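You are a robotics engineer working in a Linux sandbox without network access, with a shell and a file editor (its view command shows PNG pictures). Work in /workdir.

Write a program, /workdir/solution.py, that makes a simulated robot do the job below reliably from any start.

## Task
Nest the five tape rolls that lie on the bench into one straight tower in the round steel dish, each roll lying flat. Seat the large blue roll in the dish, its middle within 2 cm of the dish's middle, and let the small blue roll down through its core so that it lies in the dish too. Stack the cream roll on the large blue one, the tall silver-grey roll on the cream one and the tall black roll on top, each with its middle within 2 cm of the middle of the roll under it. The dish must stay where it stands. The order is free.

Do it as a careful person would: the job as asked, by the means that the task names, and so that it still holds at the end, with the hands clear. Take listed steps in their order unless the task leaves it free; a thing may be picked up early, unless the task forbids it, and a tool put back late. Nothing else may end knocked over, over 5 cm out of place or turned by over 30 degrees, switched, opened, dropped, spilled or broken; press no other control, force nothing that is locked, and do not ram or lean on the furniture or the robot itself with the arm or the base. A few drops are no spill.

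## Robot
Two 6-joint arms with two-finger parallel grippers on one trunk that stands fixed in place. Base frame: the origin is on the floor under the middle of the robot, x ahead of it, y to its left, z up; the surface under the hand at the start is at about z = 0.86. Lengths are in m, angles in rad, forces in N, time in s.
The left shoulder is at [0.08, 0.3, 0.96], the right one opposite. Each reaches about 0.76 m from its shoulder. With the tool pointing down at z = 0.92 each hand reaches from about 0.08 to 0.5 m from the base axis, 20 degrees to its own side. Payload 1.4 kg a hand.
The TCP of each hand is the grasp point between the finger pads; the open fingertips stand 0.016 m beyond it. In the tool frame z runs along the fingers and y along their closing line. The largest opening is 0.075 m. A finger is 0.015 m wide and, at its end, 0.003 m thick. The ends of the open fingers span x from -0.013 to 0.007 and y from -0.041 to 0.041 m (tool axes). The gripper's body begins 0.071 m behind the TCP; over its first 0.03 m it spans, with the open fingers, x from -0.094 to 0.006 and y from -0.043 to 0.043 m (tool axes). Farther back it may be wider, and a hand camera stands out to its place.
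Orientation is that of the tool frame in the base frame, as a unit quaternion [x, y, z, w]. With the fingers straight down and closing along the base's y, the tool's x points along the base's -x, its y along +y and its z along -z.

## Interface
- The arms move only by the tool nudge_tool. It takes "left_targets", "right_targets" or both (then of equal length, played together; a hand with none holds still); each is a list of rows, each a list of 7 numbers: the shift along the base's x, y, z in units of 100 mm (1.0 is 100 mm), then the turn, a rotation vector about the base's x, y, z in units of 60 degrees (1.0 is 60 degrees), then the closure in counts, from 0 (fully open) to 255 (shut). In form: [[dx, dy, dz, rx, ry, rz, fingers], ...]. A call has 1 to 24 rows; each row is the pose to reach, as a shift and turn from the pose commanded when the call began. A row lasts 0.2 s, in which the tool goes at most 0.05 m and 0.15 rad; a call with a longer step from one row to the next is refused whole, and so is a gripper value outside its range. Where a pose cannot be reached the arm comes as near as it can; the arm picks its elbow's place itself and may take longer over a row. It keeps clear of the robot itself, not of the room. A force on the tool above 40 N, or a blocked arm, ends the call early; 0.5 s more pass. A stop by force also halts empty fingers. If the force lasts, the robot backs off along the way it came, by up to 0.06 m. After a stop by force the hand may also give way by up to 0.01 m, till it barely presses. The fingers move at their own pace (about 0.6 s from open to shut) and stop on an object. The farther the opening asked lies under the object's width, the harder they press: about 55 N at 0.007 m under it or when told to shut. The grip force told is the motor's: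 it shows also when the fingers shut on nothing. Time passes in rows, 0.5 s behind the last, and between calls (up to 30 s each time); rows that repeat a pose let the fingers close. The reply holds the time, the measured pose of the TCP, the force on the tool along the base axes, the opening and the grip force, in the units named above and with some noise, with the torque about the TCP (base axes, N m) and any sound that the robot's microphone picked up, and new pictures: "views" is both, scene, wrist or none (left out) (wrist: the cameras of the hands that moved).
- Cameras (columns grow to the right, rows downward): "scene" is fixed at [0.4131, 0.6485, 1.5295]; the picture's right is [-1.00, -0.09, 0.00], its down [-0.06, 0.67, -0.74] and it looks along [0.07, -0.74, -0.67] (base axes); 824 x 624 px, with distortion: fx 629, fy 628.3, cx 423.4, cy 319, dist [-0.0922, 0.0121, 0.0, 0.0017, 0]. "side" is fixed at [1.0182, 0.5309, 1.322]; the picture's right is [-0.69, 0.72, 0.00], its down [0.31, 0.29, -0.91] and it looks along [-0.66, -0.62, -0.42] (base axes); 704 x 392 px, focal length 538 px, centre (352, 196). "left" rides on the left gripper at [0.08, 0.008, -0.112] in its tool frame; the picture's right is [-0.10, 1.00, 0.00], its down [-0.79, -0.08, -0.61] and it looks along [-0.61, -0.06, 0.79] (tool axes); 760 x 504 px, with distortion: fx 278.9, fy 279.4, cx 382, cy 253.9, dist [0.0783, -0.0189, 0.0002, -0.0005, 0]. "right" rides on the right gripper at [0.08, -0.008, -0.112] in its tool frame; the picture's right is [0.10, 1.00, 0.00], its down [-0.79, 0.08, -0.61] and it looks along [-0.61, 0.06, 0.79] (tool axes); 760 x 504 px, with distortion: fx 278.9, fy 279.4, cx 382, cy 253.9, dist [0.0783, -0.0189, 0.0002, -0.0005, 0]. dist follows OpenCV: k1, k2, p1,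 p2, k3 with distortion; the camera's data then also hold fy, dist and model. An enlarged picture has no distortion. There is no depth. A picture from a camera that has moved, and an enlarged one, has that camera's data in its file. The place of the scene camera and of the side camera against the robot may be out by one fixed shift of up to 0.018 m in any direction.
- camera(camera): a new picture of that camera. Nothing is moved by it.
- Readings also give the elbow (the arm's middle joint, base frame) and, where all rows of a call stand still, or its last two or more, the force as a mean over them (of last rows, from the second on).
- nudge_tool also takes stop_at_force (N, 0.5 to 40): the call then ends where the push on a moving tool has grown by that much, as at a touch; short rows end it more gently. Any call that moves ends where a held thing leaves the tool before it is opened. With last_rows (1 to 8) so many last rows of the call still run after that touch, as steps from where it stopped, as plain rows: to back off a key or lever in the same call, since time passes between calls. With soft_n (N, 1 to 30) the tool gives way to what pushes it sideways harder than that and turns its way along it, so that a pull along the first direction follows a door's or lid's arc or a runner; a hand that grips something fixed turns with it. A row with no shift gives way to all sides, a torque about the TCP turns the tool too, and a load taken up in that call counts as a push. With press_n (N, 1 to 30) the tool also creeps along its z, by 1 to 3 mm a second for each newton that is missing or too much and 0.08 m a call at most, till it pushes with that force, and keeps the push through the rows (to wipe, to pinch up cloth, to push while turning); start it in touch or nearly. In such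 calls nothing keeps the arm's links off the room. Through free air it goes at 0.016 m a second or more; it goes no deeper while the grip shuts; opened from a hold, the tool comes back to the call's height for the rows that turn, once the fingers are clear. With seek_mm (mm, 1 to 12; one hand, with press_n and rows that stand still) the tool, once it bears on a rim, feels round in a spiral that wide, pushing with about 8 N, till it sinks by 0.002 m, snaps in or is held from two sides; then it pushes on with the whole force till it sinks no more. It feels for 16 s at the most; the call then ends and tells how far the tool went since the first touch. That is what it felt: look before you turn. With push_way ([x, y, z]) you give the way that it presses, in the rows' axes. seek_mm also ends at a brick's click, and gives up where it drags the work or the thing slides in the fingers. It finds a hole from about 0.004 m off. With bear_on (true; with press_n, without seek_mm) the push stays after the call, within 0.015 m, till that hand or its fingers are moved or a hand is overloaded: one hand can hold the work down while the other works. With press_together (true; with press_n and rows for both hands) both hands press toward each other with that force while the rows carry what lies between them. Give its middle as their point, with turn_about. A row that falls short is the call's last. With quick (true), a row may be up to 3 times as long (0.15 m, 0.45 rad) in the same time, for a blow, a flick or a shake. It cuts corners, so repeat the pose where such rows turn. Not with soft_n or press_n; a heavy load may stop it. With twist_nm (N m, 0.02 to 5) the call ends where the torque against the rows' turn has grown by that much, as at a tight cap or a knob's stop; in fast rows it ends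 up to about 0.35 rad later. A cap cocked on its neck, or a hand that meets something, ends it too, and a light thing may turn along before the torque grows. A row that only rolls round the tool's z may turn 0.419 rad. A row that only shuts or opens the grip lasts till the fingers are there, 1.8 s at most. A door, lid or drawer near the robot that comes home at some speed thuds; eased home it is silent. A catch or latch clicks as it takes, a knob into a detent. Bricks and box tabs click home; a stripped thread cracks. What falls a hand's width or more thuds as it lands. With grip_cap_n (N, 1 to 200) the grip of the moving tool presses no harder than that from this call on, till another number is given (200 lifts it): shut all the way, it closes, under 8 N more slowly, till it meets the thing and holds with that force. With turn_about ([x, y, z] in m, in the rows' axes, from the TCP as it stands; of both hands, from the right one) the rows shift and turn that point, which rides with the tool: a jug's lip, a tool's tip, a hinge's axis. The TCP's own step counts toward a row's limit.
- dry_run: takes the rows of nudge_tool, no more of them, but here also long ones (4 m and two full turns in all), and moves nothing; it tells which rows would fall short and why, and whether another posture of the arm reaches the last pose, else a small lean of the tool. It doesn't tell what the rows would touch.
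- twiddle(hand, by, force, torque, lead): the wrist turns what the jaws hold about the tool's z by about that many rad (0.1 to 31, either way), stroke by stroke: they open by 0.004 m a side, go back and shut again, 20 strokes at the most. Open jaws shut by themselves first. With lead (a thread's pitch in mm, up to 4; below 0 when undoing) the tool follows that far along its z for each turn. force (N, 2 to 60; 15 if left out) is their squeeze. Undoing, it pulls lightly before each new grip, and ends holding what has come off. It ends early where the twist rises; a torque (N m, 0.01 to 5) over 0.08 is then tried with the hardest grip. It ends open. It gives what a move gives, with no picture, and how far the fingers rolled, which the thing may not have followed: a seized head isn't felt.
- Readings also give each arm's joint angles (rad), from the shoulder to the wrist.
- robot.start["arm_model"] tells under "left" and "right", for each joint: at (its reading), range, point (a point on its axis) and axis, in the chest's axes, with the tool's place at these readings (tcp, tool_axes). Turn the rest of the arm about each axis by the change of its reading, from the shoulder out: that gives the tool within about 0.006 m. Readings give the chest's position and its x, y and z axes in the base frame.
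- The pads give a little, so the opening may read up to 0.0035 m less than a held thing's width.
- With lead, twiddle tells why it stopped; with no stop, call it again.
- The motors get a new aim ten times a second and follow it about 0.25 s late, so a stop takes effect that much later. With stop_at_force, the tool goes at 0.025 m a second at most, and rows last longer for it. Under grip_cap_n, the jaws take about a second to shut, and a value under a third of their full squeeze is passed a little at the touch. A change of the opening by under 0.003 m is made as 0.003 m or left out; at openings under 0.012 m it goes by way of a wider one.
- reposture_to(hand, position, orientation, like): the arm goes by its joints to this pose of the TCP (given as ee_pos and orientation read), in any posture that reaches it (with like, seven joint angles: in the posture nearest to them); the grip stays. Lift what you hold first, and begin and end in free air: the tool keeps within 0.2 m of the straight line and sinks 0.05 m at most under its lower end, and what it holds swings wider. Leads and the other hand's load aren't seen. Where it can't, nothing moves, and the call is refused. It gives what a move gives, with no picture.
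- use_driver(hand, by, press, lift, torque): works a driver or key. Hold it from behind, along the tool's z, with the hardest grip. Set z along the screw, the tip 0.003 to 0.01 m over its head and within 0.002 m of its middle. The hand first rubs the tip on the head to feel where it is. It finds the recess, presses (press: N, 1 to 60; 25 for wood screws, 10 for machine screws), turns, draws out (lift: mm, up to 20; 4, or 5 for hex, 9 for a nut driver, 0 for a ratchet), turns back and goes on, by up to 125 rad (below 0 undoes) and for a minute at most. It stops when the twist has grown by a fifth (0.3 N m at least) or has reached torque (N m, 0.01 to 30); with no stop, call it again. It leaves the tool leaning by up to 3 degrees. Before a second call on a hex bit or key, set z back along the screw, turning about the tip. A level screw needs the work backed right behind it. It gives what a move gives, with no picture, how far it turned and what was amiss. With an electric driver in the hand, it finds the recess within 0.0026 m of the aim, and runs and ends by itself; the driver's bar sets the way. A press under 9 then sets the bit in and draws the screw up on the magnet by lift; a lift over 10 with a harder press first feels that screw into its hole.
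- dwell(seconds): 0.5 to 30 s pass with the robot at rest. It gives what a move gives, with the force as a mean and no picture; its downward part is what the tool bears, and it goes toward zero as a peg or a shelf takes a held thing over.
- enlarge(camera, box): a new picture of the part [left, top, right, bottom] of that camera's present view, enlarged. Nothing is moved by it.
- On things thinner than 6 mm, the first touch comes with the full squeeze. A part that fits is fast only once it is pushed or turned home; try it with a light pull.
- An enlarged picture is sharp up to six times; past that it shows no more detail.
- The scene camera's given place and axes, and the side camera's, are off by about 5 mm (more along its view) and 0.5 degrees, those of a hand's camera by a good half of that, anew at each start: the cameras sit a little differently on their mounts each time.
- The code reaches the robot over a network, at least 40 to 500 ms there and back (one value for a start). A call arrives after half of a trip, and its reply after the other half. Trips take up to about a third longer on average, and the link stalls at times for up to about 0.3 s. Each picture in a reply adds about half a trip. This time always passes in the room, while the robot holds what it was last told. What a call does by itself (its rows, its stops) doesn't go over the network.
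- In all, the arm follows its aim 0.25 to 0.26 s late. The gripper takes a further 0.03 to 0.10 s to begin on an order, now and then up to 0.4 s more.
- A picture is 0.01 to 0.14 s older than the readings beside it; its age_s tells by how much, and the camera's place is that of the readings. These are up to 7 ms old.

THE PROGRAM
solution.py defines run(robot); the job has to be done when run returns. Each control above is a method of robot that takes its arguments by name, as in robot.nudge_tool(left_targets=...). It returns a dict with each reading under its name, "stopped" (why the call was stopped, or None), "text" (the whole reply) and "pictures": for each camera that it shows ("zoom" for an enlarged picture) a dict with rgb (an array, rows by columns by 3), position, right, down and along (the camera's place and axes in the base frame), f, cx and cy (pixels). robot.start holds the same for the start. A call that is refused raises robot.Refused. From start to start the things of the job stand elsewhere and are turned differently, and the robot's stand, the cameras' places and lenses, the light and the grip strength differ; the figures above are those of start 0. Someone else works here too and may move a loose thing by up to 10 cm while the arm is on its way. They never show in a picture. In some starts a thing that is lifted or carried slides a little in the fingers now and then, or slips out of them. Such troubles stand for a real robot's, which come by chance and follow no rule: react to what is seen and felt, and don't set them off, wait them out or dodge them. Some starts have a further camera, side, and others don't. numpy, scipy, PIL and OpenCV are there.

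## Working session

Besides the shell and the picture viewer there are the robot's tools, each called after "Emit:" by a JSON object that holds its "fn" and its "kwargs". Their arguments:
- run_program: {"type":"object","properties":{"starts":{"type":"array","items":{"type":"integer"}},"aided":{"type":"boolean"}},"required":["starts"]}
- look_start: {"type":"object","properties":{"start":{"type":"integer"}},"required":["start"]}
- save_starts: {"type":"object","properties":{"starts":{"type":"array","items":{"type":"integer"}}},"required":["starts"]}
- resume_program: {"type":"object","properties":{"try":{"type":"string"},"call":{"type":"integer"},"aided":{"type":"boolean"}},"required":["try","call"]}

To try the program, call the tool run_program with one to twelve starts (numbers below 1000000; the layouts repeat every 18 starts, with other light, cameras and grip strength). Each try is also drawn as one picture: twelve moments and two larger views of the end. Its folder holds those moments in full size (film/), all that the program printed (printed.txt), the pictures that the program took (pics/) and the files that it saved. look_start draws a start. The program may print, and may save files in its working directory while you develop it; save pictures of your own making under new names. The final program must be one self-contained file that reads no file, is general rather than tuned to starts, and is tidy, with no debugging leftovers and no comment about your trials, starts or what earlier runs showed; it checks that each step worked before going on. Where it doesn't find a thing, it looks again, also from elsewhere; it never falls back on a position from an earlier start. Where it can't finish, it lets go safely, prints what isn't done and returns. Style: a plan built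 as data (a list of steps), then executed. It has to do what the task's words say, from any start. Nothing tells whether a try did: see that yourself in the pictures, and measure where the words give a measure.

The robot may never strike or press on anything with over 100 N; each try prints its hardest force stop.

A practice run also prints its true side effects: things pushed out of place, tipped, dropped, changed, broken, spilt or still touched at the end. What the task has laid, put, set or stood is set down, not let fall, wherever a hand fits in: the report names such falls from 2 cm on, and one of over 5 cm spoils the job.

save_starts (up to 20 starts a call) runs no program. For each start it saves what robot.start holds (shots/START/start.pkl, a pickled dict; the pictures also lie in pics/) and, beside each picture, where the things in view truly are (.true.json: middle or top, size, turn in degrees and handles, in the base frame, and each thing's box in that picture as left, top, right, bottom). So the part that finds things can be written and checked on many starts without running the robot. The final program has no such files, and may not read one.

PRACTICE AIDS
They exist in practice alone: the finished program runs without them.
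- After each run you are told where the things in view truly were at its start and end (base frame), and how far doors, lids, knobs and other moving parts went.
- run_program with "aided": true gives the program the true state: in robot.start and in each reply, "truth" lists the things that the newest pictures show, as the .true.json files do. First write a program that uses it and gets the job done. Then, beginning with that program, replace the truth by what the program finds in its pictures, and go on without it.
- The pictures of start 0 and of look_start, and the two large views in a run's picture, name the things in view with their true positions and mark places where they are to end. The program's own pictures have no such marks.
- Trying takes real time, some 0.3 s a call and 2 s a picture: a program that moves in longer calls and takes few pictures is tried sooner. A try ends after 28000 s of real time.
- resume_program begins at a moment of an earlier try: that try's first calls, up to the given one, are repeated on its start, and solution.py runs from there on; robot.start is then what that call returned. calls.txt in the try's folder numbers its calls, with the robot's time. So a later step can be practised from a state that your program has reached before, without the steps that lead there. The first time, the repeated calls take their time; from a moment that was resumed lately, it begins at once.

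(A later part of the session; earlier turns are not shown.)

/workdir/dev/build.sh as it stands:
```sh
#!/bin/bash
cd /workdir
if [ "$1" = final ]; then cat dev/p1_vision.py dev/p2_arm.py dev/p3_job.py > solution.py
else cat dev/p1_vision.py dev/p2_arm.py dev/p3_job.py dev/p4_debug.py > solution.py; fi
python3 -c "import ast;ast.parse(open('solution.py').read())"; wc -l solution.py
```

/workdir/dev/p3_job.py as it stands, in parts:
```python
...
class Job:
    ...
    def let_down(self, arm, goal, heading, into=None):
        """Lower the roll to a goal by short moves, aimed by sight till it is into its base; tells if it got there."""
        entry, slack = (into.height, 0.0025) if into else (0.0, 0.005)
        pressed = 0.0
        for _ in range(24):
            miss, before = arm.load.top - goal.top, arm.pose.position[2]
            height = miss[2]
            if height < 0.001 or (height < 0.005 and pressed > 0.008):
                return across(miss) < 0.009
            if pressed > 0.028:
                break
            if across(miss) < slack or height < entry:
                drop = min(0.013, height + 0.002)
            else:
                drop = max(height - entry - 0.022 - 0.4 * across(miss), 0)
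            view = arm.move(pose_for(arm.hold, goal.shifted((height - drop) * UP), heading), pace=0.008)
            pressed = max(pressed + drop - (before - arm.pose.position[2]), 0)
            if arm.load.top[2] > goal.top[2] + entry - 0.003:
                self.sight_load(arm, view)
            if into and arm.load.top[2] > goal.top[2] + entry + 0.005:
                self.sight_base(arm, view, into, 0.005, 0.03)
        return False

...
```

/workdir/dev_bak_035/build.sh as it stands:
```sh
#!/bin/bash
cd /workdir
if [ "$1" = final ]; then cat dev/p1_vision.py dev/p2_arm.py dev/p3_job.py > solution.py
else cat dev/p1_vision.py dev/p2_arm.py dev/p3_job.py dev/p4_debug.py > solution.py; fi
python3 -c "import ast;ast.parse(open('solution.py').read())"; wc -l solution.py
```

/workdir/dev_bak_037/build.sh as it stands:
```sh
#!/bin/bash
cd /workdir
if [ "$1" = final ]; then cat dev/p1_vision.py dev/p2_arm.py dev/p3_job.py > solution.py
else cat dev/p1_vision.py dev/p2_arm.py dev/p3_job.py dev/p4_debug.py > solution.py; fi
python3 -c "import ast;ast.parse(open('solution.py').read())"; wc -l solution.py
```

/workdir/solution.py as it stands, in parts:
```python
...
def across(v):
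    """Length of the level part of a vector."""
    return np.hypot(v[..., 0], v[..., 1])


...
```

```bash
cd /workdir && python3 - <<'E'
p='dev/p3_job.py'; s=open(p).read()
s=s.replace('''        for _ in range(24):
            miss, before''','''        for count in range(24):
            miss, before''')
s=s.replace('''            if across(miss) < slack or height < entry:
''','''            if across(miss) < slack * max(1, count / 10) or height < entry:     # the reach may end a little short
''')
open(p,'w').write(s)
E
dev/build.sh final && cp solution.py final_v4.py.txt && awk 'length>120{print FILENAME": "FNR}' solution.py; python3 -m pyflakes solution.py 2>&1 | head; python3 - <<'E'
import ast,re,collections
src=open('/workdir/solution.py').read(); t=ast.parse(src)
names=[]
for n in ast.walk(t):
    if isinstance(n,(ast.FunctionDef,ast.ClassDef)): names.append(n.name)
    if isinstance(n,ast.Name) and isinstance(n.ctx,ast.Store): names.append(n.id)
    if isinstance(n,ast.Attribute) and isinstance(n.ctx,ast.Store): names.append(n.attr)
    if isinstance(n,ast.alias): names.append(n.asname or n.name)
    if isinstance(n,ast.arg): names.append(n.arg)
print([n for n in set(names) if len(re.findall(r'\b'+re.escape(n)+r'\b',src))<2])
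print(re.findall(r'(?i)truth|open\(|debug|trial|start \d',src))
E
md5sum solution.py
```

```text
1224 solution.py
python3.13: No module named pyflakes
['__getitem__']
[]
db20d38aacb0f2af94028ba5af3dc0b4  solution.py
```

Emit:
{"fn": "run_program", "kwargs": {"starts": [92,93,94,95,96,97,98,99,100,101,102,103]}}

```text
start 92: the program ran to its end; ended at 396 s after 165 calls; force stops 0; side effects: none; picture: runs/041_start92/film.png
truly, at the start (base frame, m): masking tape middle [0.484, -0.099, 0.872], turned -93.0 degrees; screw dish middle [0.54, 0.05, 0.881], turned -90.0 degrees; insulating tape middle [0.662, -0.19, 0.869], turned 24.0 degrees; masking tape middle [0.468, 0.245, 0.872], turned -10.0 degrees; duct tape middle [0.61, 0.33, 0.884], turned -90.0 degrees; duct tape middle [0.672, -0.35, 0.884], turned 20.0 degrees; felt oil applicator middle [0.48, -0.66, 0.886], turned -90.0 degrees; 3 x 8 mm flange screw middle [0.724, -0.082, 0.863], turned 158.0 degrees; 3 x 8 mm tapping screw middle [0.702, -0.055, 0.862], turned -12.0 degrees; input selector middle [0.725, -0.52, 0.891], turned to -55.0 degrees (shut -55.0, open 55.0); 3 x 4 mm tapping screw middle [0.722, -0.071, 0.863], turned -90.0 degrees; 3 x 6 mm flange screw middle [0.705, -0.038, 0.862], turned 58.0 degrees; 3 x 6 mm countersunk screw middle [0.698, -0.023, 0.862], turned 124.0 degrees; 2.5 x 6 mm tapping screw middle [0.714, -0.044, 0.862], turned -37.0 degrees; wire basket middle [0.535, 0.64, 0.897], turned -90.0 degrees; drip tray middle [0.535, 0.64, 0.868], turned -90.0 degrees
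truly, at the end (base frame, m): masking tape middle [0.536, 0.055, 0.886], turned -64.0 degrees; screw dish middle [0.54, 0.05, 0.881], turned -90.0 degrees; insulating tape middle [0.543, 0.053, 0.883], turned 50.0 degrees; masking tape middle [0.536, 0.053, 0.911], turned -30.0 degrees; duct tape middle [0.541, 0.048, 0.948], turned -120.0 degrees; duct tape middle [0.545, 0.049, 0.996], turned 74.0 degrees; felt oil applicator middle [0.48, -0.66, 0.886], turned -90.0 degrees
truly, parts that move: input selector turns from -55 (shut) to 55 (open) degrees: -55 at the start, -55 to -55 on the way, -55 at the end; bath start key slides from 0 (shut) to 2 (open) mm: -0 at the start, -0 to -0 on the way, -0 at the end; bath lid turns from 0 (shut) to 100 (open) degrees: -0 at the start, -0 to -0 on the way, -0 at the end; bath timer turns from -45 (shut) to 45 (open) degrees: 0 at the start, 0 to 0 on the way, 0 at the end; test key slides from 0 (shut) to 2 (open) mm: -0 at the start, -0 to -0 on the way, -0 at the end; outer nylon roller turns from 0 (shut) to 360 (open) degrees: 0 at the start, 0 to 0 on the way, 0 at the end; joint yoke turns from -40 (shut) to 40 (open) degrees: 2.2 at the start, 2.2 to 2.2 on the way, 2.2 at the end
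The tower stands in the dish.

start 93: the program ran to its end; ended at 578 s after 235 calls; force stops 0; side effects: none; picture: runs/041_start93/film.png
truly, at the start (base frame, m): masking tape middle [0.511, -0.157, 0.872], turned 46.0 degrees; screw dish middle [0.542, 0.09, 0.881], turned -135.0 degrees; insulating tape middle [0.666, -0.198, 0.869], turned -105.0 degrees; masking tape middle [0.502, 0.315, 0.872], turned -18.0 degrees; duct tape middle [0.66, 0.33, 0.884], turned -90.0 degrees; duct tape middle [0.592, -0.315, 0.884], turned 8.0 degrees; drive pulley middle [0.75, 0.185, 0.867], turned -90.0 degrees; sponge middle [0.76, 0.38, 0.876]; felt oil applicator middle [0.53, -0.66, 0.886], turned -90.0 degrees; wire basket middle [0.585, 0.64, 0.897], turned -90.0 degrees; brass gear middle [0.78, 0.24, 0.866], turned -90.0 degrees; drip tray middle [0.585, 0.64, 0.868], turned -90.0 degrees; stripped tape transport middle [0.765, 0.1, 0.868], turned -87.0 degrees; 3 x 10 mm flange screw middle [0.785, -0.123, 0.863], turned 41.0 degrees; 3 x 8 mm tapping screw middle [0.767, -0.084, 0.862], turned 15.0 degrees; push rivet middle [0.774, -0.094, 0.863], turned -37.0 degrees
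truly, at the end (base frame, m): masking tape middle [0.543, 0.089, 0.886], turned 64.0 degrees; screw dish middle [0.542, 0.09, 0.881], turned -136.0 degrees; insulating tape middle [0.547, 0.086, 0.883], turned -75.0 degrees; masking tape middle [0.541, 0.089, 0.911], turned -54.0 degrees; duct tape middle [0.54, 0.093, 0.948], turned -132.0 degrees; duct tape middle [0.545, 0.096, 0.996], turned 31.0 degrees
truly, parts that move: input selector turns from -55 (shut) to 55 (open) degrees: -55 at the start, -55 to -55 on the way, -55 at the end; bath start key slides from 0 (shut) to 2 (open) mm: -0 at the start, -0 to -0 on the way, -0 at the end; bath lid turns from 0 (shut) to 100 (open) degrees: -0 at the start, -0 to -0 on the way, -0 at the end; bath timer turns from -45 (shut) to 45 (open) degrees: 0 at the start, 0 to 0 on the way, 0 at the end; volume knob turns from -135 (shut) to 135 (open) degrees: -135 at the start, -135 to -135 on the way, -135 at the end; joint cross turns from -40 (shut) to 40 (open) degrees: -30.9 at the start, -30.9 to -30.9 on the way, -30.9 at the end
Setback: the right arm was stopped: stopped in row 5 (right hand): the held thing left the tool; the commanded pose is now the measured one.
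Setback: the right hand can't reach there with its hold on the black roll.
The tower stands in the dish.

start 94: the program ran to its end; ended at 361 s after 164 calls; force stops 0; side effects: none; picture: runs/041_start94/film.png
truly, at the start (base frame, m): masking tape middle [0.36, -0.114, 0.872], turned 160.0 degrees; screw dish middle [0.44, 0.05, 0.881], turned -90.0 degrees; insulating tape middle [0.553, -0.097, 0.869], turned -160.0 degrees; masking tape middle [0.415, 0.254, 0.872], turned -17.0 degrees; duct tape middle [0.457, 0.416, 0.884], turned 171.0 degrees; duct tape middle [0.568, -0.252, 0.884], turned -127.0 degrees; sponge middle [0.61, 0.38, 0.876]; drive pulley middle [0.6, 0.185, 0.867], turned -90.0 degrees; brass gear middle [0.63, 0.24, 0.866], turned -90.0 degrees; nylon pinion middle [0.66, 0.175, 0.866], turned -90.0 degrees; stripped tape transport middle [0.615, 0.1, 0.868], turned -87.0 degrees; 3 x 10 mm flange screw middle [0.635, -0.123, 0.863], turned 41.0 degrees; 3 x 8 mm tapping screw middle [0.644, -0.13, 0.862], turned -37.0 degrees; push rivet middle [0.624, -0.094, 0.863], turned -37.0 degrees; 2.5 x 4 mm tapping screw middle [0.631, -0.099, 0.863], turned -90.0 degrees; 2.5 x 4 mm tapping screw middle [0.624, -0.09, 0.863], turned -90.0 degrees
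truly, at the end (base frame, m): masking tape middle [0.443, 0.044, 0.886], turned 167.0 degrees; screw dish middle [0.441, 0.049, 0.881], turned -90.0 degrees; insulating tape middle [0.441, 0.05, 0.883], turned -151.0 degrees; masking tape middle [0.441, 0.043, 0.911], turned -29.0 degrees; duct tape middle [0.441, 0.043, 0.948], turned 121.0 degrees; duct tape middle [0.435, 0.043, 0.996], turned -69.0 degrees; drive pulley middle [0.6, 0.185, 0.867], turned -90.0 degrees; sponge middle [0.61, 0.38, 0.876]; felt oil applicator middle [0.38, -0.66, 0.886], turned -90.0 degrees; brass gear middle [0.63, 0.24, 0.866], turned -90.0 degrees; wire basket middle [0.435, 0.64, 0.897], turned -90.0 degrees; drip tray middle [0.435, 0.64, 0.868], turned -90.0 degrees; stripped tape transport middle [0.615, 0.1, 0.868], turned -87.0 degrees; input selector middle [0.625, -0.52, 0.891], turned to -55.0 degrees (shut -55.0, open 55.0); nylon pinion middle [0.66, 0.175, 0.866], turned -90.0 degrees; thin panel nut middle [0.639, -0.098, 0.861], turned -72.0 degrees
truly, parts that move: input selector turns from -55 (shut) to 55 (open) degrees: -55 at the start, -55 to -55 on the way, -55 at the end; bath start key slides from 0 (shut) to 2 (open) mm: -0 at the start, -0 to -0 on the way, -0 at the end; bath timer turns from -45 (shut) to 45 (open) degrees: 0 at the start, 0 to 0 on the way, 0 at the end; bath lid turns from 0 (shut) to 100 (open) degrees: -0 at the start, -0 to -0 on the way, -0 at the end
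The tower stands in the dish.

start 95: the program ran to its end; ended at 377 s after 168 calls; force stops 0; side effects: none; picture: runs/041_start95/film.png
truly, at the start (base frame, m): masking tape middle [0.456, -0.261, 0.872], turned -126.0 degrees; screw dish middle [0.539, 0.015, 0.881], turned -5.0 degrees; insulating tape middle [0.642, -0.148, 0.869], turned -50.0 degrees; masking tape middle [0.513, 0.173, 0.872], turned 1.0 degrees; duct tape middle [0.531, 0.319, 0.884], turned -12.0 degrees; duct tape middle [0.52, -0.422, 0.884], turned -177.0 degrees; sponge middle [0.71, 0.33, 0.876]; wire basket middle [0.535, 0.59, 0.897], turned -90.0 degrees; drip tray middle [0.535, 0.59, 0.868], turned -90.0 degrees; drive pulley middle [0.7, 0.135, 0.867], turned -90.0 degrees; brass gear middle [0.73, 0.19, 0.866], turned -90.0 degrees; bath start key middle [0.698, 0.515, 0.901], slid to -0.0 (shut 0.0, open 0.002); nylon pinion middle [0.76, 0.125, 0.866], turned -90.0 degrees; stripped tape transport middle [0.715, 0.05, 0.868], turned -87.0 degrees; bath timer middle [0.692, 0.61, 0.895], turned to 0.0 degrees (shut -45.0, open 45.0); felt oil applicator middle [0.48, -0.71, 0.886], turned -90.0 degrees
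truly, at the end (base frame, m): masking tape middle [0.542, 0.011, 0.886], turned -102.0 degrees; screw dish middle [0.539, 0.015, 0.881], turned -4.0 degrees; insulating tape middle [0.542, 0.018, 0.883], turned -25.0 degrees; masking tape middle [0.541, 0.008, 0.911], turned -3.0 degrees; duct tape middle [0.541, 0.009, 0.948], turned -29.0 degrees; duct tape middle [0.545, 0.016, 0.996], turned -110.0 degrees; wire basket middle [0.535, 0.59, 0.897], turned -90.0 degrees; drip tray middle [0.535, 0.59, 0.868], turned -90.0 degrees
truly, parts that move: bath start key slides from 0 (shut) to 2 (open) mm: -0 at the start, -0 to -0 on the way, -0 at the end; bath timer turns from -45 (shut) to 45 (open) degrees: 0 at the start, 0 to 0 on the way, 0 at the end; joint cross turns from -40 (shut) to 40 (open) degrees: -30.9 at the start, -30.9 to -30.9 on the way, -30.9 at the end; joint yoke turns from -40 (shut) to 40 (open) degrees: 2.2 at the start, 2.2 to 2.2 on the way, 2.2 at the end; outer nylon roller turns from 0 (shut) to 360 (open) degrees: 0 at the start, 0 to 0 on the way, 0 at the end; bath lid turns from 0 (shut) to 100 (open) degrees: -0 at the start, -0 to -0 on the way, -0 at the end; input selector turns from -55 (shut) to 55 (open) degrees: -55 at the start, -55 to -55 on the way, -55 at the end
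The tower stands in the dish.

start 96: the program ran to its end; ended at 506 s after 210 calls; force stops 0; side effects: none; picture: runs/041_start96/film.png
truly, at the start (base frame, m): masking tape middle [0.448, -0.143, 0.872], turned 174.0 degrees; screw dish middle [0.511, 0.123, 0.881], turned 5.0 degrees; insulating tape middle [0.496, -0.026, 0.869], turned -171.0 degrees; masking tape middle [0.455, 0.336, 0.872], turned 141.0 degrees; duct tape middle [0.61, 0.38, 0.884], turned -90.0 degrees; duct tape middle [0.605, -0.323, 0.884], turned -129.0 degrees; felt oil applicator middle [0.48, -0.61, 0.886], turned -90.0 degrees; input selector middle [0.725, -0.47, 0.891], turned to -55.0 degrees (shut -55.0, open 55.0); flat screwdriver middle [0.675, -0.58, 0.875], turned -87.0 degrees; tin of oiled felt middle [0.58, -0.655, 0.866], turned -90.0 degrees; drive pulley middle [0.7, 0.235, 0.867], turned -90.0 degrees; volume knob middle [0.725, -0.535, 0.891], turned to -135.0 degrees (shut -135.0, open 135.0); 3 x 10 mm flange screw middle [0.735, -0.073, 0.863], turned 41.0 degrees; 3 x 8 mm tapping screw middle [0.744, -0.08, 0.862], turned -37.0 degrees; push rivet middle [0.724, -0.044, 0.863], turned -37.0 degrees; 3 x 8 mm tapping screw middle [0.717, -0.034, 0.862], turned 15.0 degrees
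truly, at the end (base frame, m): masking tape middle [0.512, 0.117, 0.886], turned -154.0 degrees; screw dish middle [0.511, 0.123, 0.881], turned 5.0 degrees; insulating tape middle [0.515, 0.12, 0.883], turned -157.0 degrees; masking tape middle [0.512, 0.117, 0.911], turned 114.0 degrees; duct tape middle [0.51, 0.118, 0.948], turned -134.0 degrees; duct tape middle [0.513, 0.123, 0.996], turned -54.0 degrees; felt oil applicator middle [0.48, -0.61, 0.886], turned -90.0 degrees
truly, parts that move: input selector turns from -55 (shut) to 55 (open) degrees: -55 at the start, -55 to -55 on the way, -55 at the end; volume knob turns from -135 (shut) to 135 (open) degrees: -135 at the start, -135 to -135 on the way, -135 at the end; bath start key slides from 0 (shut) to 2 (open) mm: -0 at the start, -0 to -0 on the way, -0 at the end; bath timer turns from -45 (shut) to 45 (open) degrees: 0 at the start, 0 to 0 on the way, 0 at the end; bath lid turns from 0 (shut) to 100 (open) degrees: -0 at the start, -0 to -0 on the way, -0 at the end; dryer door turns from 0 (shut) to 110 (open) degrees: 0 at the start, 0 to 0 on the way, 0 at the end; outer nylon roller turns from 0 (shut) to 360 (open) degrees: 0 at the start, 0 to 0 on the way, 0 at the end; test key slides from 0 (shut) to 2 (open) mm: -0 at the start, -0 to -0 on the way, -0 at the end
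Setback: the left arm was stopped: stopped in row 6 (left hand): the held thing left the tool; the commanded pose is now the measured one.
The tower stands in the dish.

start 97: the program ran to its end; ended at 367 s after 162 calls; force stops 0; side effects: none; picture: runs/041_start97/film.png
truly, at the start (base frame, m): masking tape middle [0.484, -0.289, 0.872], turned 14.0 degrees; screw dish middle [0.497, -0.024, 0.881], turned -84.0 degrees; insulating tape middle [0.595, -0.153, 0.869], turned -2.0 degrees; masking tape middle [0.471, 0.188, 0.872], turned 122.0 degrees; duct tape middle [0.526, 0.374, 0.884], turned -69.0 degrees; duct tape middle [0.674, -0.29, 0.884], turned -32.0 degrees; felt oil applicator middle [0.48, -0.71, 0.886], turned -90.0 degrees; sponge middle [0.71, 0.33, 0.876]; wire basket middle [0.535, 0.59, 0.897], turned -90.0 degrees; drip tray middle [0.535, 0.59, 0.868], turned -90.0 degrees; tin of oiled felt middle [0.58, -0.755, 0.866], turned -90.0 degrees; drive pulley middle [0.7, 0.135, 0.867], turned -90.0 degrees; brass gear middle [0.73, 0.19, 0.866], turned -90.0 degrees; flat screwdriver middle [0.675, -0.68, 0.875], turned -87.0 degrees; bath start key middle [0.698, 0.515, 0.901], slid to -0.0 (shut 0.0, open 0.002); input selector middle [0.725, -0.57, 0.891], turned to -55.0 degrees (shut -55.0, open 55.0)
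truly, at the end (base frame, m): masking tape middle [0.5, -0.028, 0.886], turned 48.0 degrees; screw dish middle [0.497, -0.024, 0.881], turned -84.0 degrees; insulating tape middle [0.499, -0.021, 0.883], turned 12.0 degrees; masking tape middle [0.499, -0.026, 0.911], turned 129.0 degrees; duct tape middle [0.499, -0.027, 0.948], turned -118.0 degrees; duct tape middle [0.498, -0.023, 0.996], turned -14.0 degrees; wire basket middle [0.535, 0.59, 0.897], turned -90.0 degrees; drip tray middle [0.535, 0.59, 0.868], turned -90.0 degrees
truly, parts that move: bath start key slides from 0 (shut) to 2 (open) mm: -0 at the start, -0 to -0 on the way, -0 at the end; input selector turns from -55 (shut) to 55 (open) degrees: -55 at the start, -55 to -55 on the way, -55 at the end; vice screw bar turns from 0 (shut) to 200 (open) degrees: 0 at the start, 0 to 0 on the way, 0 at the end; vice jaw slides from 0 (shut) to 80 (open) mm: 0 at the start, 0 to 0 on the way, 0 at the end; volume knob turns from -135 (shut) to 135 (open) degrees: -135 at the start, -135 to -135 on the way, -135 at the end; bath timer turns from -45 (shut) to 45 (open) degrees: 0 at the start, 0 to 0 on the way, 0 at the end; bath lid turns from 0 (shut) to 100 (open) degrees: -0 at the start, -0 to -0 on the way, -0 at the end
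The tower stands in the dish.

start 98: the program ran to its end; ended at 347 s after 161 calls; force stops 0; side effects: none; picture: runs/041_start98/film.png
truly, at the start (base frame, m): masking tape middle [0.455, -0.183, 0.872], turned -180.0 degrees; screw dish middle [0.513, -0.001, 0.881], turned -47.0 degrees; insulating tape middle [0.623, -0.195, 0.869], turned -124.0 degrees; masking tape middle [0.468, 0.207, 0.872], turned -175.0 degrees; duct tape middle [0.503, 0.357, 0.884], turned 23.0 degrees; duct tape middle [0.642, -0.431, 0.884], turned 85.0 degrees; sponge middle [0.71, 0.33, 0.876]; wire basket middle [0.535, 0.59, 0.897], turned -90.0 degrees; drip tray middle [0.535, 0.59, 0.868], turned -90.0 degrees; drive pulley middle [0.7, 0.135, 0.867], turned -90.0 degrees; brass gear middle [0.73, 0.19, 0.866], turned -90.0 degrees; 3 x 10 mm flange screw middle [0.735, -0.173, 0.863], turned 41.0 degrees; 3 x 8 mm tapping screw middle [0.717, -0.134, 0.862], turned 15.0 degrees; push rivet middle [0.724, -0.144, 0.863], turned -37.0 degrees; 3 x 8 mm tapping screw middle [0.702, -0.105, 0.862], turned -12.0 degrees; 3 x 8 mm flange screw middle [0.724, -0.132, 0.863], turned 158.0 degrees
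truly, at the end (base frame, m): masking tape middle [0.511, 0.002, 0.886], turned -179.0 degrees; screw dish middle [0.513, -0.001, 0.881], turned -47.0 degrees; insulating tape middle [0.514, -0.003, 0.883], turned -113.0 degrees; masking tape middle [0.511, 0.0, 0.911], turned 155.0 degrees; duct tape middle [0.512, -0.002, 0.948], turned 8.0 degrees; duct tape middle [0.509, -0.003, 0.996], turned 137.0 degrees; wire basket middle [0.535, 0.59, 0.897], turned -90.0 degrees; drip tray middle [0.535, 0.59, 0.868], turned -90.0 degrees
truly, parts that move: bath start key slides from 0 (shut) to 2 (open) mm: -0 at the start, -0 to -0 on the way, -0 at the end; bath timer turns from -45 (shut) to 45 (open) degrees: 0 at the start, 0 to 0 on the way, 0 at the end; bath lid turns from 0 (shut) to 100 (open) degrees: -0 at the start, -0 to -0 on the way, -0 at the end; input selector turns from -55 (shut) to 55 (open) degrees: -55 at the start, -55 to -55 on the way, -55 at the end; test key slides from 0 (shut) to 2 (open) mm: -0 at the start, -0 to -0 on the way, -0 at the end; outer nylon roller turns from 0 (shut) to 360 (open) degrees: 0 at the start, 0 to 0 on the way, 0 at the end; volume knob turns from -135 (shut) to 135 (open) degrees: -135 at the start, -135 to -135 on the way, -135 at the end
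The tower stands in the dish.

start 99: the program ran to its end; ended at 422 s after 179 calls; force stops 0; side effects: none; picture: runs/041_start99/film.png
truly, at the start (base frame, m): masking tape middle [0.395, -0.149, 0.872], turned 174.0 degrees; screw dish middle [0.495, 0.034, 0.881], turned 86.0 degrees; insulating tape middle [0.546, -0.22, 0.869], turned 146.0 degrees; masking tape middle [0.473, 0.23, 0.872], turned -89.0 degrees; duct tape middle [0.48, 0.38, 0.884], turned 127.0 degrees; duct tape middle [0.597, -0.354, 0.884], turned 59.0 degrees; drive pulley middle [0.65, 0.185, 0.867], turned -90.0 degrees; sponge middle [0.66, 0.38, 0.876]; brass gear middle [0.68, 0.24, 0.866], turned -90.0 degrees; felt oil applicator middle [0.43, -0.66, 0.886], turned -90.0 degrees; wire basket middle [0.485, 0.64, 0.897], turned -90.0 degrees; drip tray middle [0.485, 0.64, 0.868], turned -90.0 degrees; stripped tape transport middle [0.665, 0.1, 0.868], turned -87.0 degrees; nylon pinion middle [0.71, 0.175, 0.866], turned -90.0 degrees; 3 x 8 mm tapping screw middle [0.652, -0.055, 0.862], turned -12.0 degrees; input selector middle [0.675, -0.52, 0.891], turned to -55.0 degrees (shut -55.0, open 55.0)
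truly, at the end (base frame, m): masking tape middle [0.499, 0.029, 0.886], turned -133.0 degrees; screw dish middle [0.495, 0.034, 0.881], turned 86.0 degrees; insulating tape middle [0.498, 0.036, 0.883], turned 175.0 degrees; masking tape middle [0.5, 0.031, 0.911], turned -94.0 degrees; duct tape middle [0.498, 0.032, 0.948], turned 104.0 degrees; duct tape middle [0.497, 0.035, 0.996], turned 93.0 degrees; felt oil applicator middle [0.43, -0.66, 0.886], turned -90.0 degrees; drive pulley middle [0.65, 0.185, 0.867], turned -90.0 degrees; wire basket middle [0.485, 0.64, 0.897], turned -90.0 degrees; sponge middle [0.66, 0.38, 0.876]; drip tray middle [0.485, 0.64, 0.868], turned -90.0 degrees
truly, parts that move: input selector turns from -55 (shut) to 55 (open) degrees: -55 at the start, -55 to -55 on the way, -55 at the end; bath start key slides from 0 (shut) to 2 (open) mm: -0 at the start, -0 to -0 on the way, -0 at the end; bath timer turns from -45 (shut) to 45 (open) degrees: 0 at the start, 0 to 0 on the way, 0 at the end; bath lid turns from 0 (shut) to 100 (open) degrees: -0 at the start, -0 to -0 on the way, -0 at the end; outer nylon roller turns from 0 (shut) to 360 (open) degrees: 0 at the start, 0 to 0 on the way, 0 at the end; test key slides from 0 (shut) to 2 (open) mm: -0 at the start, -0 to -0 on the way, -0 at the end; volume knob turns from -135 (shut) to 135 (open) degrees: -135 at the start, -135 to -135 on the way, -135 at the end
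Setback: the right arm was stopped: stopped in row 7 (right hand): the held thing left the tool; the commanded pose is now the measured one.
The tower stands in the dish.

start 100: the program ran to its end; ended at 405 s after 202 calls; force stops 0; side effects: none; picture: runs/041_start100/film.png
truly, at the start (base frame, m): masking tape middle [0.486, -0.16, 0.872], turned -157.0 degrees; screw dish middle [0.543, 0.119, 0.881], turned 166.0 degrees; insulating tape middle [0.635, -0.096, 0.869], turned 23.0 degrees; masking tape middle [0.449, 0.285, 0.872], turned 10.0 degrees; duct tape middle [0.586, 0.444, 0.884], turned 79.0 degrees; duct tape middle [0.677, -0.234, 0.884], turned -80.0 degrees; felt oil applicator middle [0.48, -0.61, 0.886], turned -90.0 degrees; input selector middle [0.725, -0.47, 0.891], turned to -55.0 degrees (shut -55.0, open 55.0); flat screwdriver middle [0.675, -0.58, 0.875], turned -87.0 degrees; tin of oiled felt middle [0.58, -0.655, 0.866], turned -90.0 degrees; drive pulley middle [0.7, 0.235, 0.867], turned -90.0 degrees; volume knob middle [0.725, -0.535, 0.891], turned to -135.0 degrees (shut -135.0, open 135.0); 3 x 10 mm flange screw middle [0.735, -0.073, 0.863], turned 41.0 degrees; push rivet middle [0.724, -0.044, 0.863], turned -37.0 degrees; 3 x 8 mm tapping screw middle [0.717, -0.034, 0.862], turned 15.0 degrees; sponge middle [0.71, 0.43, 0.876]
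truly, at the end (base frame, m): masking tape middle [0.542, 0.121, 0.886], turned -138.0 degrees; screw dish middle [0.543, 0.119, 0.881], turned 166.0 degrees; insulating tape middle [0.547, 0.117, 0.883], turned 55.0 degrees; masking tape middle [0.544, 0.121, 0.911], turned -13.0 degrees; duct tape middle [0.544, 0.116, 0.948], turned 61.0 degrees; duct tape middle [0.553, 0.116, 0.996], turned -10.0 degrees; felt oil applicator middle [0.48, -0.61, 0.886], turned -90.0 degrees
truly, parts that move: input selector turns from -55 (shut) to 55 (open) degrees: -55 at the start, -55 to -55 on the way, -55 at the end; volume knob turns from -135 (shut) to 135 (open) degrees: -135 at the start, -135 to -135 on the way, -135 at the end; bath start key slides from 0 (shut) to 2 (open) mm: -0 at the start, -0 to -0 on the way, -0 at the end; bath timer turns from -45 (shut) to 45 (open) degrees: 0 at the start, 0 to 0 on the way, 0 at the end; bath lid turns from 0 (shut) to 100 (open) degrees: -0 at the start, -0 to -0 on the way, -0 at the end; test key slides from 0 (shut) to 2 (open) mm: -0 at the start, -0 to -0 on the way, -0 at the end; outer nylon roller turns from 0 (shut) to 360 (open) degrees: 0 at the start, 0 to 0 on the way, 0 at the end; joint yoke turns from -40 (shut) to 40 (open) degrees: 2.2 at the start, 2.2 to 2.2 on the way, 2.2 at the end
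Setback: the silver-grey roll isn't where it was.
The tower stands in the dish.

start 101: the program ran to its end; ended at 487 s after 223 calls; force stops 0; side effects: none; picture: runs/041_start101/film.png
truly, at the start (base frame, m): masking tape middle [0.476, -0.229, 0.872], turned -84.0 degrees; screw dish middle [0.529, -0.044, 0.881], turned -158.0 degrees; insulating tape middle [0.667, -0.257, 0.869], turned 119.0 degrees; masking tape middle [0.455, 0.174, 0.872], turned -118.0 degrees; duct tape middle [0.61, 0.28, 0.884], turned -90.0 degrees; duct tape middle [0.587, -0.385, 0.884], turned 104.0 degrees; sponge middle [0.71, 0.33, 0.876]; wire basket middle [0.535, 0.59, 0.897], turned -90.0 degrees; drip tray middle [0.535, 0.59, 0.868], turned -90.0 degrees; drive pulley middle [0.7, 0.135, 0.867], turned -90.0 degrees; brass gear middle [0.73, 0.19, 0.866], turned -90.0 degrees; 3 x 10 mm flange screw middle [0.735, -0.173, 0.863], turned 41.0 degrees; 3 x 8 mm tapping screw middle [0.717, -0.134, 0.862], turned 15.0 degrees; 3 x 8 mm tapping screw middle [0.702, -0.105, 0.862], turned -12.0 degrees; push rivet middle [0.724, -0.144, 0.863], turned -37.0 degrees; 3 x 8 mm flange screw middle [0.724, -0.132, 0.863], turned 158.0 degrees
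truly, at the end (base frame, m): masking tape middle [0.531, -0.049, 0.886], turned -63.0 degrees; screw dish middle [0.529, -0.044, 0.881], turned -158.0 degrees; insulating tape middle [0.533, -0.042, 0.883], turned 137.0 degrees; masking tape middle [0.529, -0.05, 0.911], turned -122.0 degrees; duct tape middle [0.538, -0.045, 0.948], turned -105.0 degrees; duct tape middle [0.534, -0.045, 0.996], turned 159.0 degrees; wire basket middle [0.535, 0.59, 0.897], turned -90.0 degrees; drip tray middle [0.535, 0.59, 0.868], turned -90.0 degrees
truly, parts that move: bath start key slides from 0 (shut) to 2 (open) mm: -0 at the start, -0 to -0 on the way, -0 at the end; bath lid turns from 0 (shut) to 100 (open) degrees: -0 at the start, -0 to -0 on the way, -0 at the end; bath timer turns from -45 (shut) to 45 (open) degrees: 0 at the start, 0 to 0 on the way, 0 at the end
Setback: the left hand can't reach there with its hold on the silver-grey roll.
The tower stands in the dish.

start 102: the program ran to its end; ended at 348 s after 169 calls; force stops 0; side effects: none; picture: runs/041_start102/film.png
truly, at the start (base frame, m): masking tape middle [0.471, -0.117, 0.872], turned -9.0 degrees; screw dish middle [0.422, 0.072, 0.881], turned -99.0 degrees; insulating tape middle [0.62, -0.166, 0.869], turned 57.0 degrees; masking tape middle [0.419, 0.242, 0.872], turned -78.0 degrees; duct tape middle [0.508, 0.453, 0.884], turned 146.0 degrees; duct tape middle [0.581, -0.288, 0.884], turned -84.0 degrees; sponge middle [0.66, 0.38, 0.876]; drive pulley middle [0.65, 0.185, 0.867], turned -90.0 degrees; brass gear middle [0.68, 0.24, 0.866], turned -90.0 degrees; stripped tape transport middle [0.665, 0.1, 0.868], turned -87.0 degrees; nylon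 pinion middle [0.71, 0.175, 0.866], turned -90.0 degrees; 3 x 10 mm flange screw middle [0.685, -0.123, 0.863], turned 41.0 degrees; 3 x 8 mm tapping screw middle [0.694, -0.13, 0.862], turned -37.0 degrees; push rivet middle [0.674, -0.094, 0.863], turned -37.0 degrees; 3 x 8 mm tapping screw middle [0.667, -0.084, 0.862], turned 15.0 degrees; 2.5 x 4 mm tapping screw middle [0.674, -0.09, 0.863], turned -90.0 degrees
truly, at the end (base frame, m): masking tape middle [0.421, 0.074, 0.886], turned 1.0 degrees; screw dish middle [0.422, 0.072, 0.881], turned -99.0 degrees; insulating tape middle [0.425, 0.072, 0.883], turned 60.0 degrees; masking tape middle [0.419, 0.071, 0.911], turned -90.0 degrees; duct tape middle [0.423, 0.068, 0.948], turned 98.0 degrees; duct tape middle [0.426, 0.071, 0.996], turned -25.0 degrees; felt oil applicator middle [0.43, -0.66, 0.886], turned -90.0 degrees; drive pulley middle [0.65, 0.185, 0.867], turned -90.0 degrees; sponge middle [0.66, 0.38, 0.876]; wire basket middle [0.485, 0.64, 0.897], turned -90.0 degrees; drip tray middle [0.485, 0.64, 0.868], turned -90.0 degrees; brass gear middle [0.68, 0.24, 0.866], turned -90.0 degrees
truly, parts that move: input selector turns from -55 (shut) to 55 (open) degrees: -55 at the start, -55 to -55 on the way, -55 at the end; bath lid turns from 0 (shut) to 100 (open) degrees: -0 at the start, -0 to -0 on the way, -0 at the end; bath start key slides from 0 (shut) to 2 (open) mm: -0 at the start, -0 to -0 on the way, -0 at the end; bath timer turns from -45 (shut) to 45 (open) degrees: 0 at the start, 0 to 0 on the way, 0 at the end; test key slides from 0 (shut) to 2 (open) mm: -0 at the start, -0 to -0 on the way, -0 at the end; outer nylon roller turns from 0 (shut) to 360 (open) degrees: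 0 at the start, 0 to 0 on the way, 0 at the end
The tower stands in the dish.

start 103: the program ran to its end; ended at 338 s after 166 calls; force stops 0; side effects: none; picture: runs/041_start103/film.png
truly, at the start (base frame, m): masking tape middle [0.459, -0.126, 0.872], turned -86.0 degrees; screw dish middle [0.411, 0.07, 0.881], turned -3.0 degrees; insulating tape middle [0.594, -0.195, 0.869], turned -72.0 degrees; masking tape middle [0.36, 0.24, 0.872], turned 8.0 degrees; duct tape middle [0.438, 0.394, 0.884], turned 157.0 degrees; duct tape middle [0.565, -0.37, 0.884], turned 169.0 degrees; sponge middle [0.61, 0.38, 0.876]; brass gear middle [0.63, 0.24, 0.866], turned -90.0 degrees; drive pulley middle [0.6, 0.185, 0.867], turned -90.0 degrees; nylon pinion middle [0.66, 0.175, 0.866], turned -90.0 degrees; stripped tape transport middle [0.615, 0.1, 0.868], turned -87.0 degrees; bath start key middle [0.598, 0.565, 0.901], slid to -0.0 (shut 0.0, open 0.002); push rivet middle [0.624, -0.094, 0.863], turned -37.0 degrees; 2.5 x 4 mm tapping screw middle [0.631, -0.099, 0.863], turned -90.0 degrees; 3 x 8 mm tapping screw middle [0.617, -0.084, 0.862], turned 15.0 degrees; 2.5 x 4 mm tapping screw middle [0.624, -0.09, 0.863], turned -90.0 degrees
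truly, at the end (base frame, m): masking tape middle [0.409, 0.074, 0.886], turned -61.0 degrees; screw dish middle [0.411, 0.07, 0.881], turned -3.0 degrees; insulating tape middle [0.416, 0.073, 0.883], turned -25.0 degrees; masking tape middle [0.412, 0.068, 0.911], turned 0.0 degrees; duct tape middle [0.412, 0.07, 0.948], turned 115.0 degrees; duct tape middle [0.415, 0.069, 0.996], turned -130.0 degrees; sponge middle [0.61, 0.38, 0.876]; drive pulley middle [0.6, 0.185, 0.867], turned -90.0 degrees; wire basket middle [0.435, 0.64, 0.897], turned -90.0 degrees; drip tray middle [0.435, 0.64, 0.868], turned -90.0 degrees; brass gear middle [0.63, 0.24, 0.866], turned -90.0 degrees; felt oil applicator middle [0.38, -0.66, 0.886], turned -90.0 degrees; stripped tape transport middle [0.615, 0.1, 0.868], turned -87.0 degrees; bath start key middle [0.598, 0.565, 0.901], slid to -0.0 (shut 0.0, open 0.002); nylon pinion middle [0.66, 0.175, 0.866], turned -90.0 degrees
truly, parts that move: bath start key slides from 0 (shut) to 2 (open) mm: -0 at the start, -0 to -0 on the way, -0 at the end; input selector turns from -55 (shut) to 55 (open) degrees: -55 at the start, -55 to -55 on the way, -55 at the end; bath lid turns from 0 (shut) to 100 (open) degrees: -0 at the start, -0 to -0 on the way, -0 at the end; bath timer turns from -45 (shut) to 45 (open) degrees: 0 at the start, 0 to 0 on the way, 0 at the end; outer nylon roller turns from 0 (shut) to 360 (open) degrees: 0 at the start, 0 to 0 on the way, 0 at the end; test key slides from 0 (shut) to 2 (open) mm: -0 at the start, -0 to -0 on the way, -0 at the end
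The tower stands in the dish.
```

```bash
cd /workdir && cat > dev/offs.py <<'E'
import numpy as np
# order: blue, dish, small, cream, grey, black (mm), copied from the true end places
R={92:[(536,55),(540,50),(543,53),(536,53),(541,48),(545,49)],
93:[(543,89),(542,90),(547,86),(541,89),(540,93),(545,96)],
94:[(443,44),(441,49),(441,50),(441,43),(441,43),(435,43)],
95:[(542,11),(539,15),(542,18),(541,8),(541,9),(545,16)],
96:[(512,117),(511,123),(515,120),(512,117),(510,118),(513,123)],
97:[(500,-28),(497,-24),(499,-21),(499,-26),(499,-27),(498,-23)],
98:[(511,2),(513,-1),(514,-3),(511,0),(512,-2),(509,-3)],
99:[(499,29),(495,34),(498,36),(500,31),(498,32),(497,35)],
100:[(542,121),(543,119),(547,117),(544,121),(544,116),(553,116)],
101:[(531,-49),(529,-44),(533,-42),(529,-50),(538,-45),(534,-45)],
102:[(421,74),(422,72),(425,72),(419,71),(423,68),(426,71)],
103:[(409,74),(411,70),(416,73),(412,68),(412,70),(415,69)]}
for s,v in R.items():
    b,d,sm,c,g,k=map(np.array,v); print(s,[round(float(np.hypot(*x)),1) for x in (b-d,sm-b,c-b,g-c,k-g)])
E
python3 dev/offs.py; ls runs/041_start92/film runs/041_start92/pics | tail -22; cat dev/mont.py
```

```text
92 [6.4, 7.3, 2.0, 7.1, 4.1]
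93 [1.4, 5.0, 2.0, 4.1, 5.8]
94 [5.4, 6.3, 2.2, 0.0, 6.0]
95 [5.0, 7.0, 3.2, 1.0, 8.1]
96 [6.1, 4.2, 0.0, 2.2, 5.8]
97 [5.0, 7.1, 2.2, 1.0, 4.1]
98 [3.6, 5.8, 2.0, 2.2, 3.2]
99 [6.4, 7.1, 2.2, 2.2, 3.2]
100 [2.2, 6.4, 2.0, 5.0, 9.0]
101 [5.4, 7.3, 2.2, 10.3, 4.0]
102 [2.2, 4.5, 3.6, 5.0, 4.2]
103 [4.5, 7.1, 6.7, 2.0, 3.2]
183_right.json
183_right.png
184_right.json
184_right.png
185_right.json
185_right.png
186_right.json
186_right.png
187_right.json
187_right.png
188_right.json
188_right.png
189_right.json
189_right.png
194_right.json
194_right.png
198_scene.json
198_scene.png
199_zoom.json
199_zoom.png
200_zoom.json
200_zoom.png
import sys, cv2, numpy as np
out=sys.argv[1]; cols=int(sys.argv[2]); w=int(sys.argv[3]); fs=sys.argv[4:]
ims=[]
for f in fs:
    im=cv2.imread(f); im=cv2.resize(im,(w,int(im.shape[0]*w/im.shape[1])),interpolation=cv2.INTER_AREA if w<im.shape[1] else cv2.INTER_CUBIC)
    cv2.putText(im,'/'.join(f.split('/')[-3:]).replace('pics/','')[-34:],(3,14),0,.45,(0,255,0),1); ims.append(im)
h=max(i.shape[0] for i in ims)
ims=[np.pad(i,((0,h-i.shape[0]),(0,0),(0,0))) for i in ims]
while len(ims)%cols: ims.append(ims[0]*0)
cv2.imwrite(out,np.vstack([np.hstack(ims[i:i+cols]) for i in range(0,len(ims),cols)]))
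```

View /workdir/runs/041_start93/film.png

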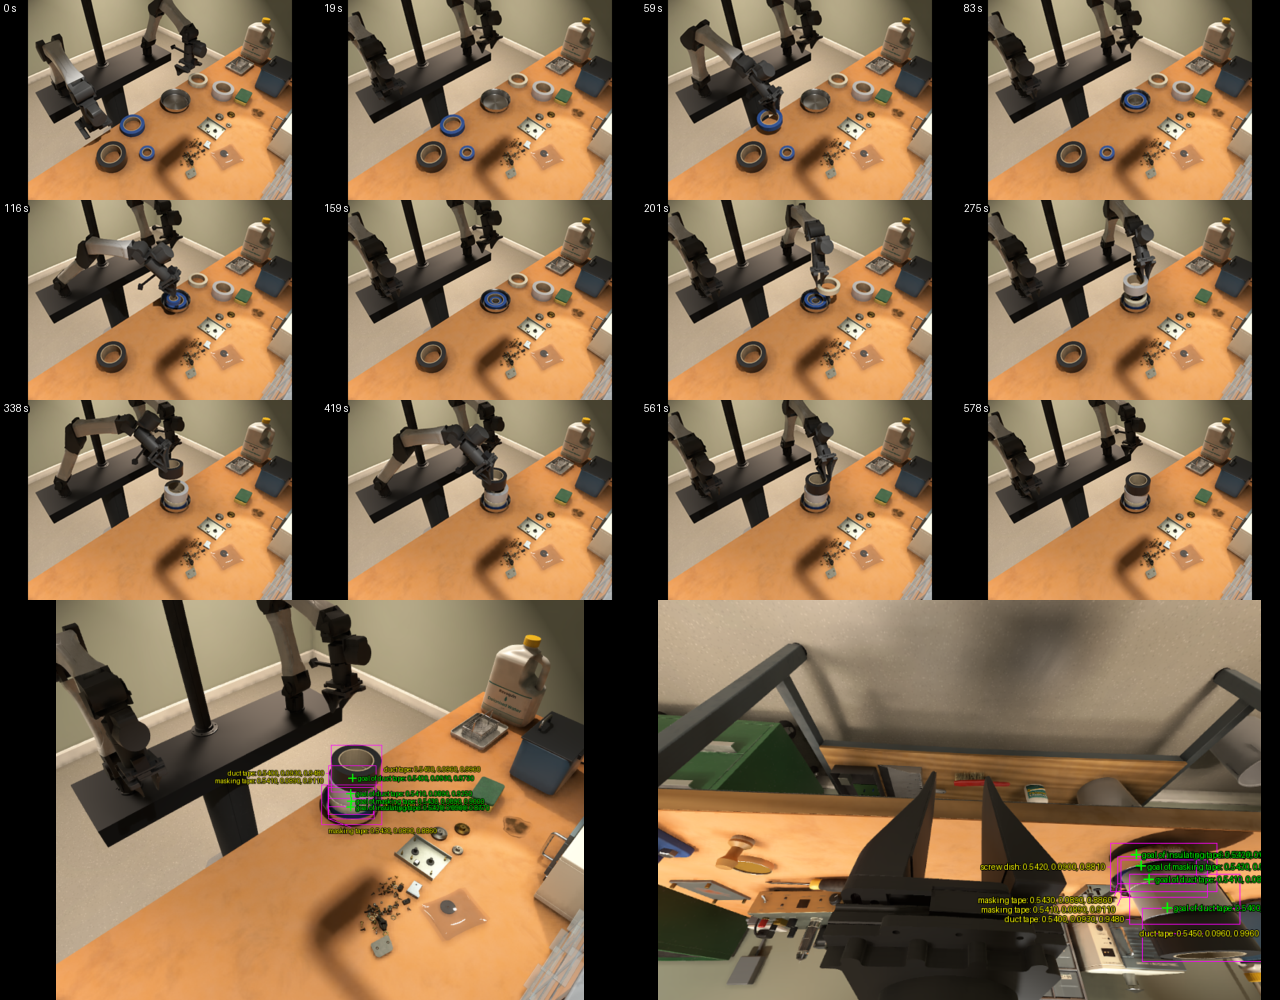

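```bash
cd /workdir && fs=""; for s in 92 93 94 95 96 97 98 99 100 101 102 103; do fs="$fs $(ls runs/041_start$s/pics/*zoom.png | tail -2 | head -1)"; done; python3 dev/mont.py /tmp/m.png 4 360 $fs; for s in 92 93 94 95 96 97 98 99 100 101 102 103; do echo "$s $(cat runs/041_start$s/printed.txt | wc -l)"; done | tr '\n' ' '; tail -3 runs/041_start93/calls.txt | cut -c1-200
```

```text
92 1 93 3 94 1 95 1 96 2 97 1 98 1 99 2 100 2 101 2 102 1 103 1 233 576.4 s camera
234 577.1 s enlarge
235 578.0 s enlarge
```

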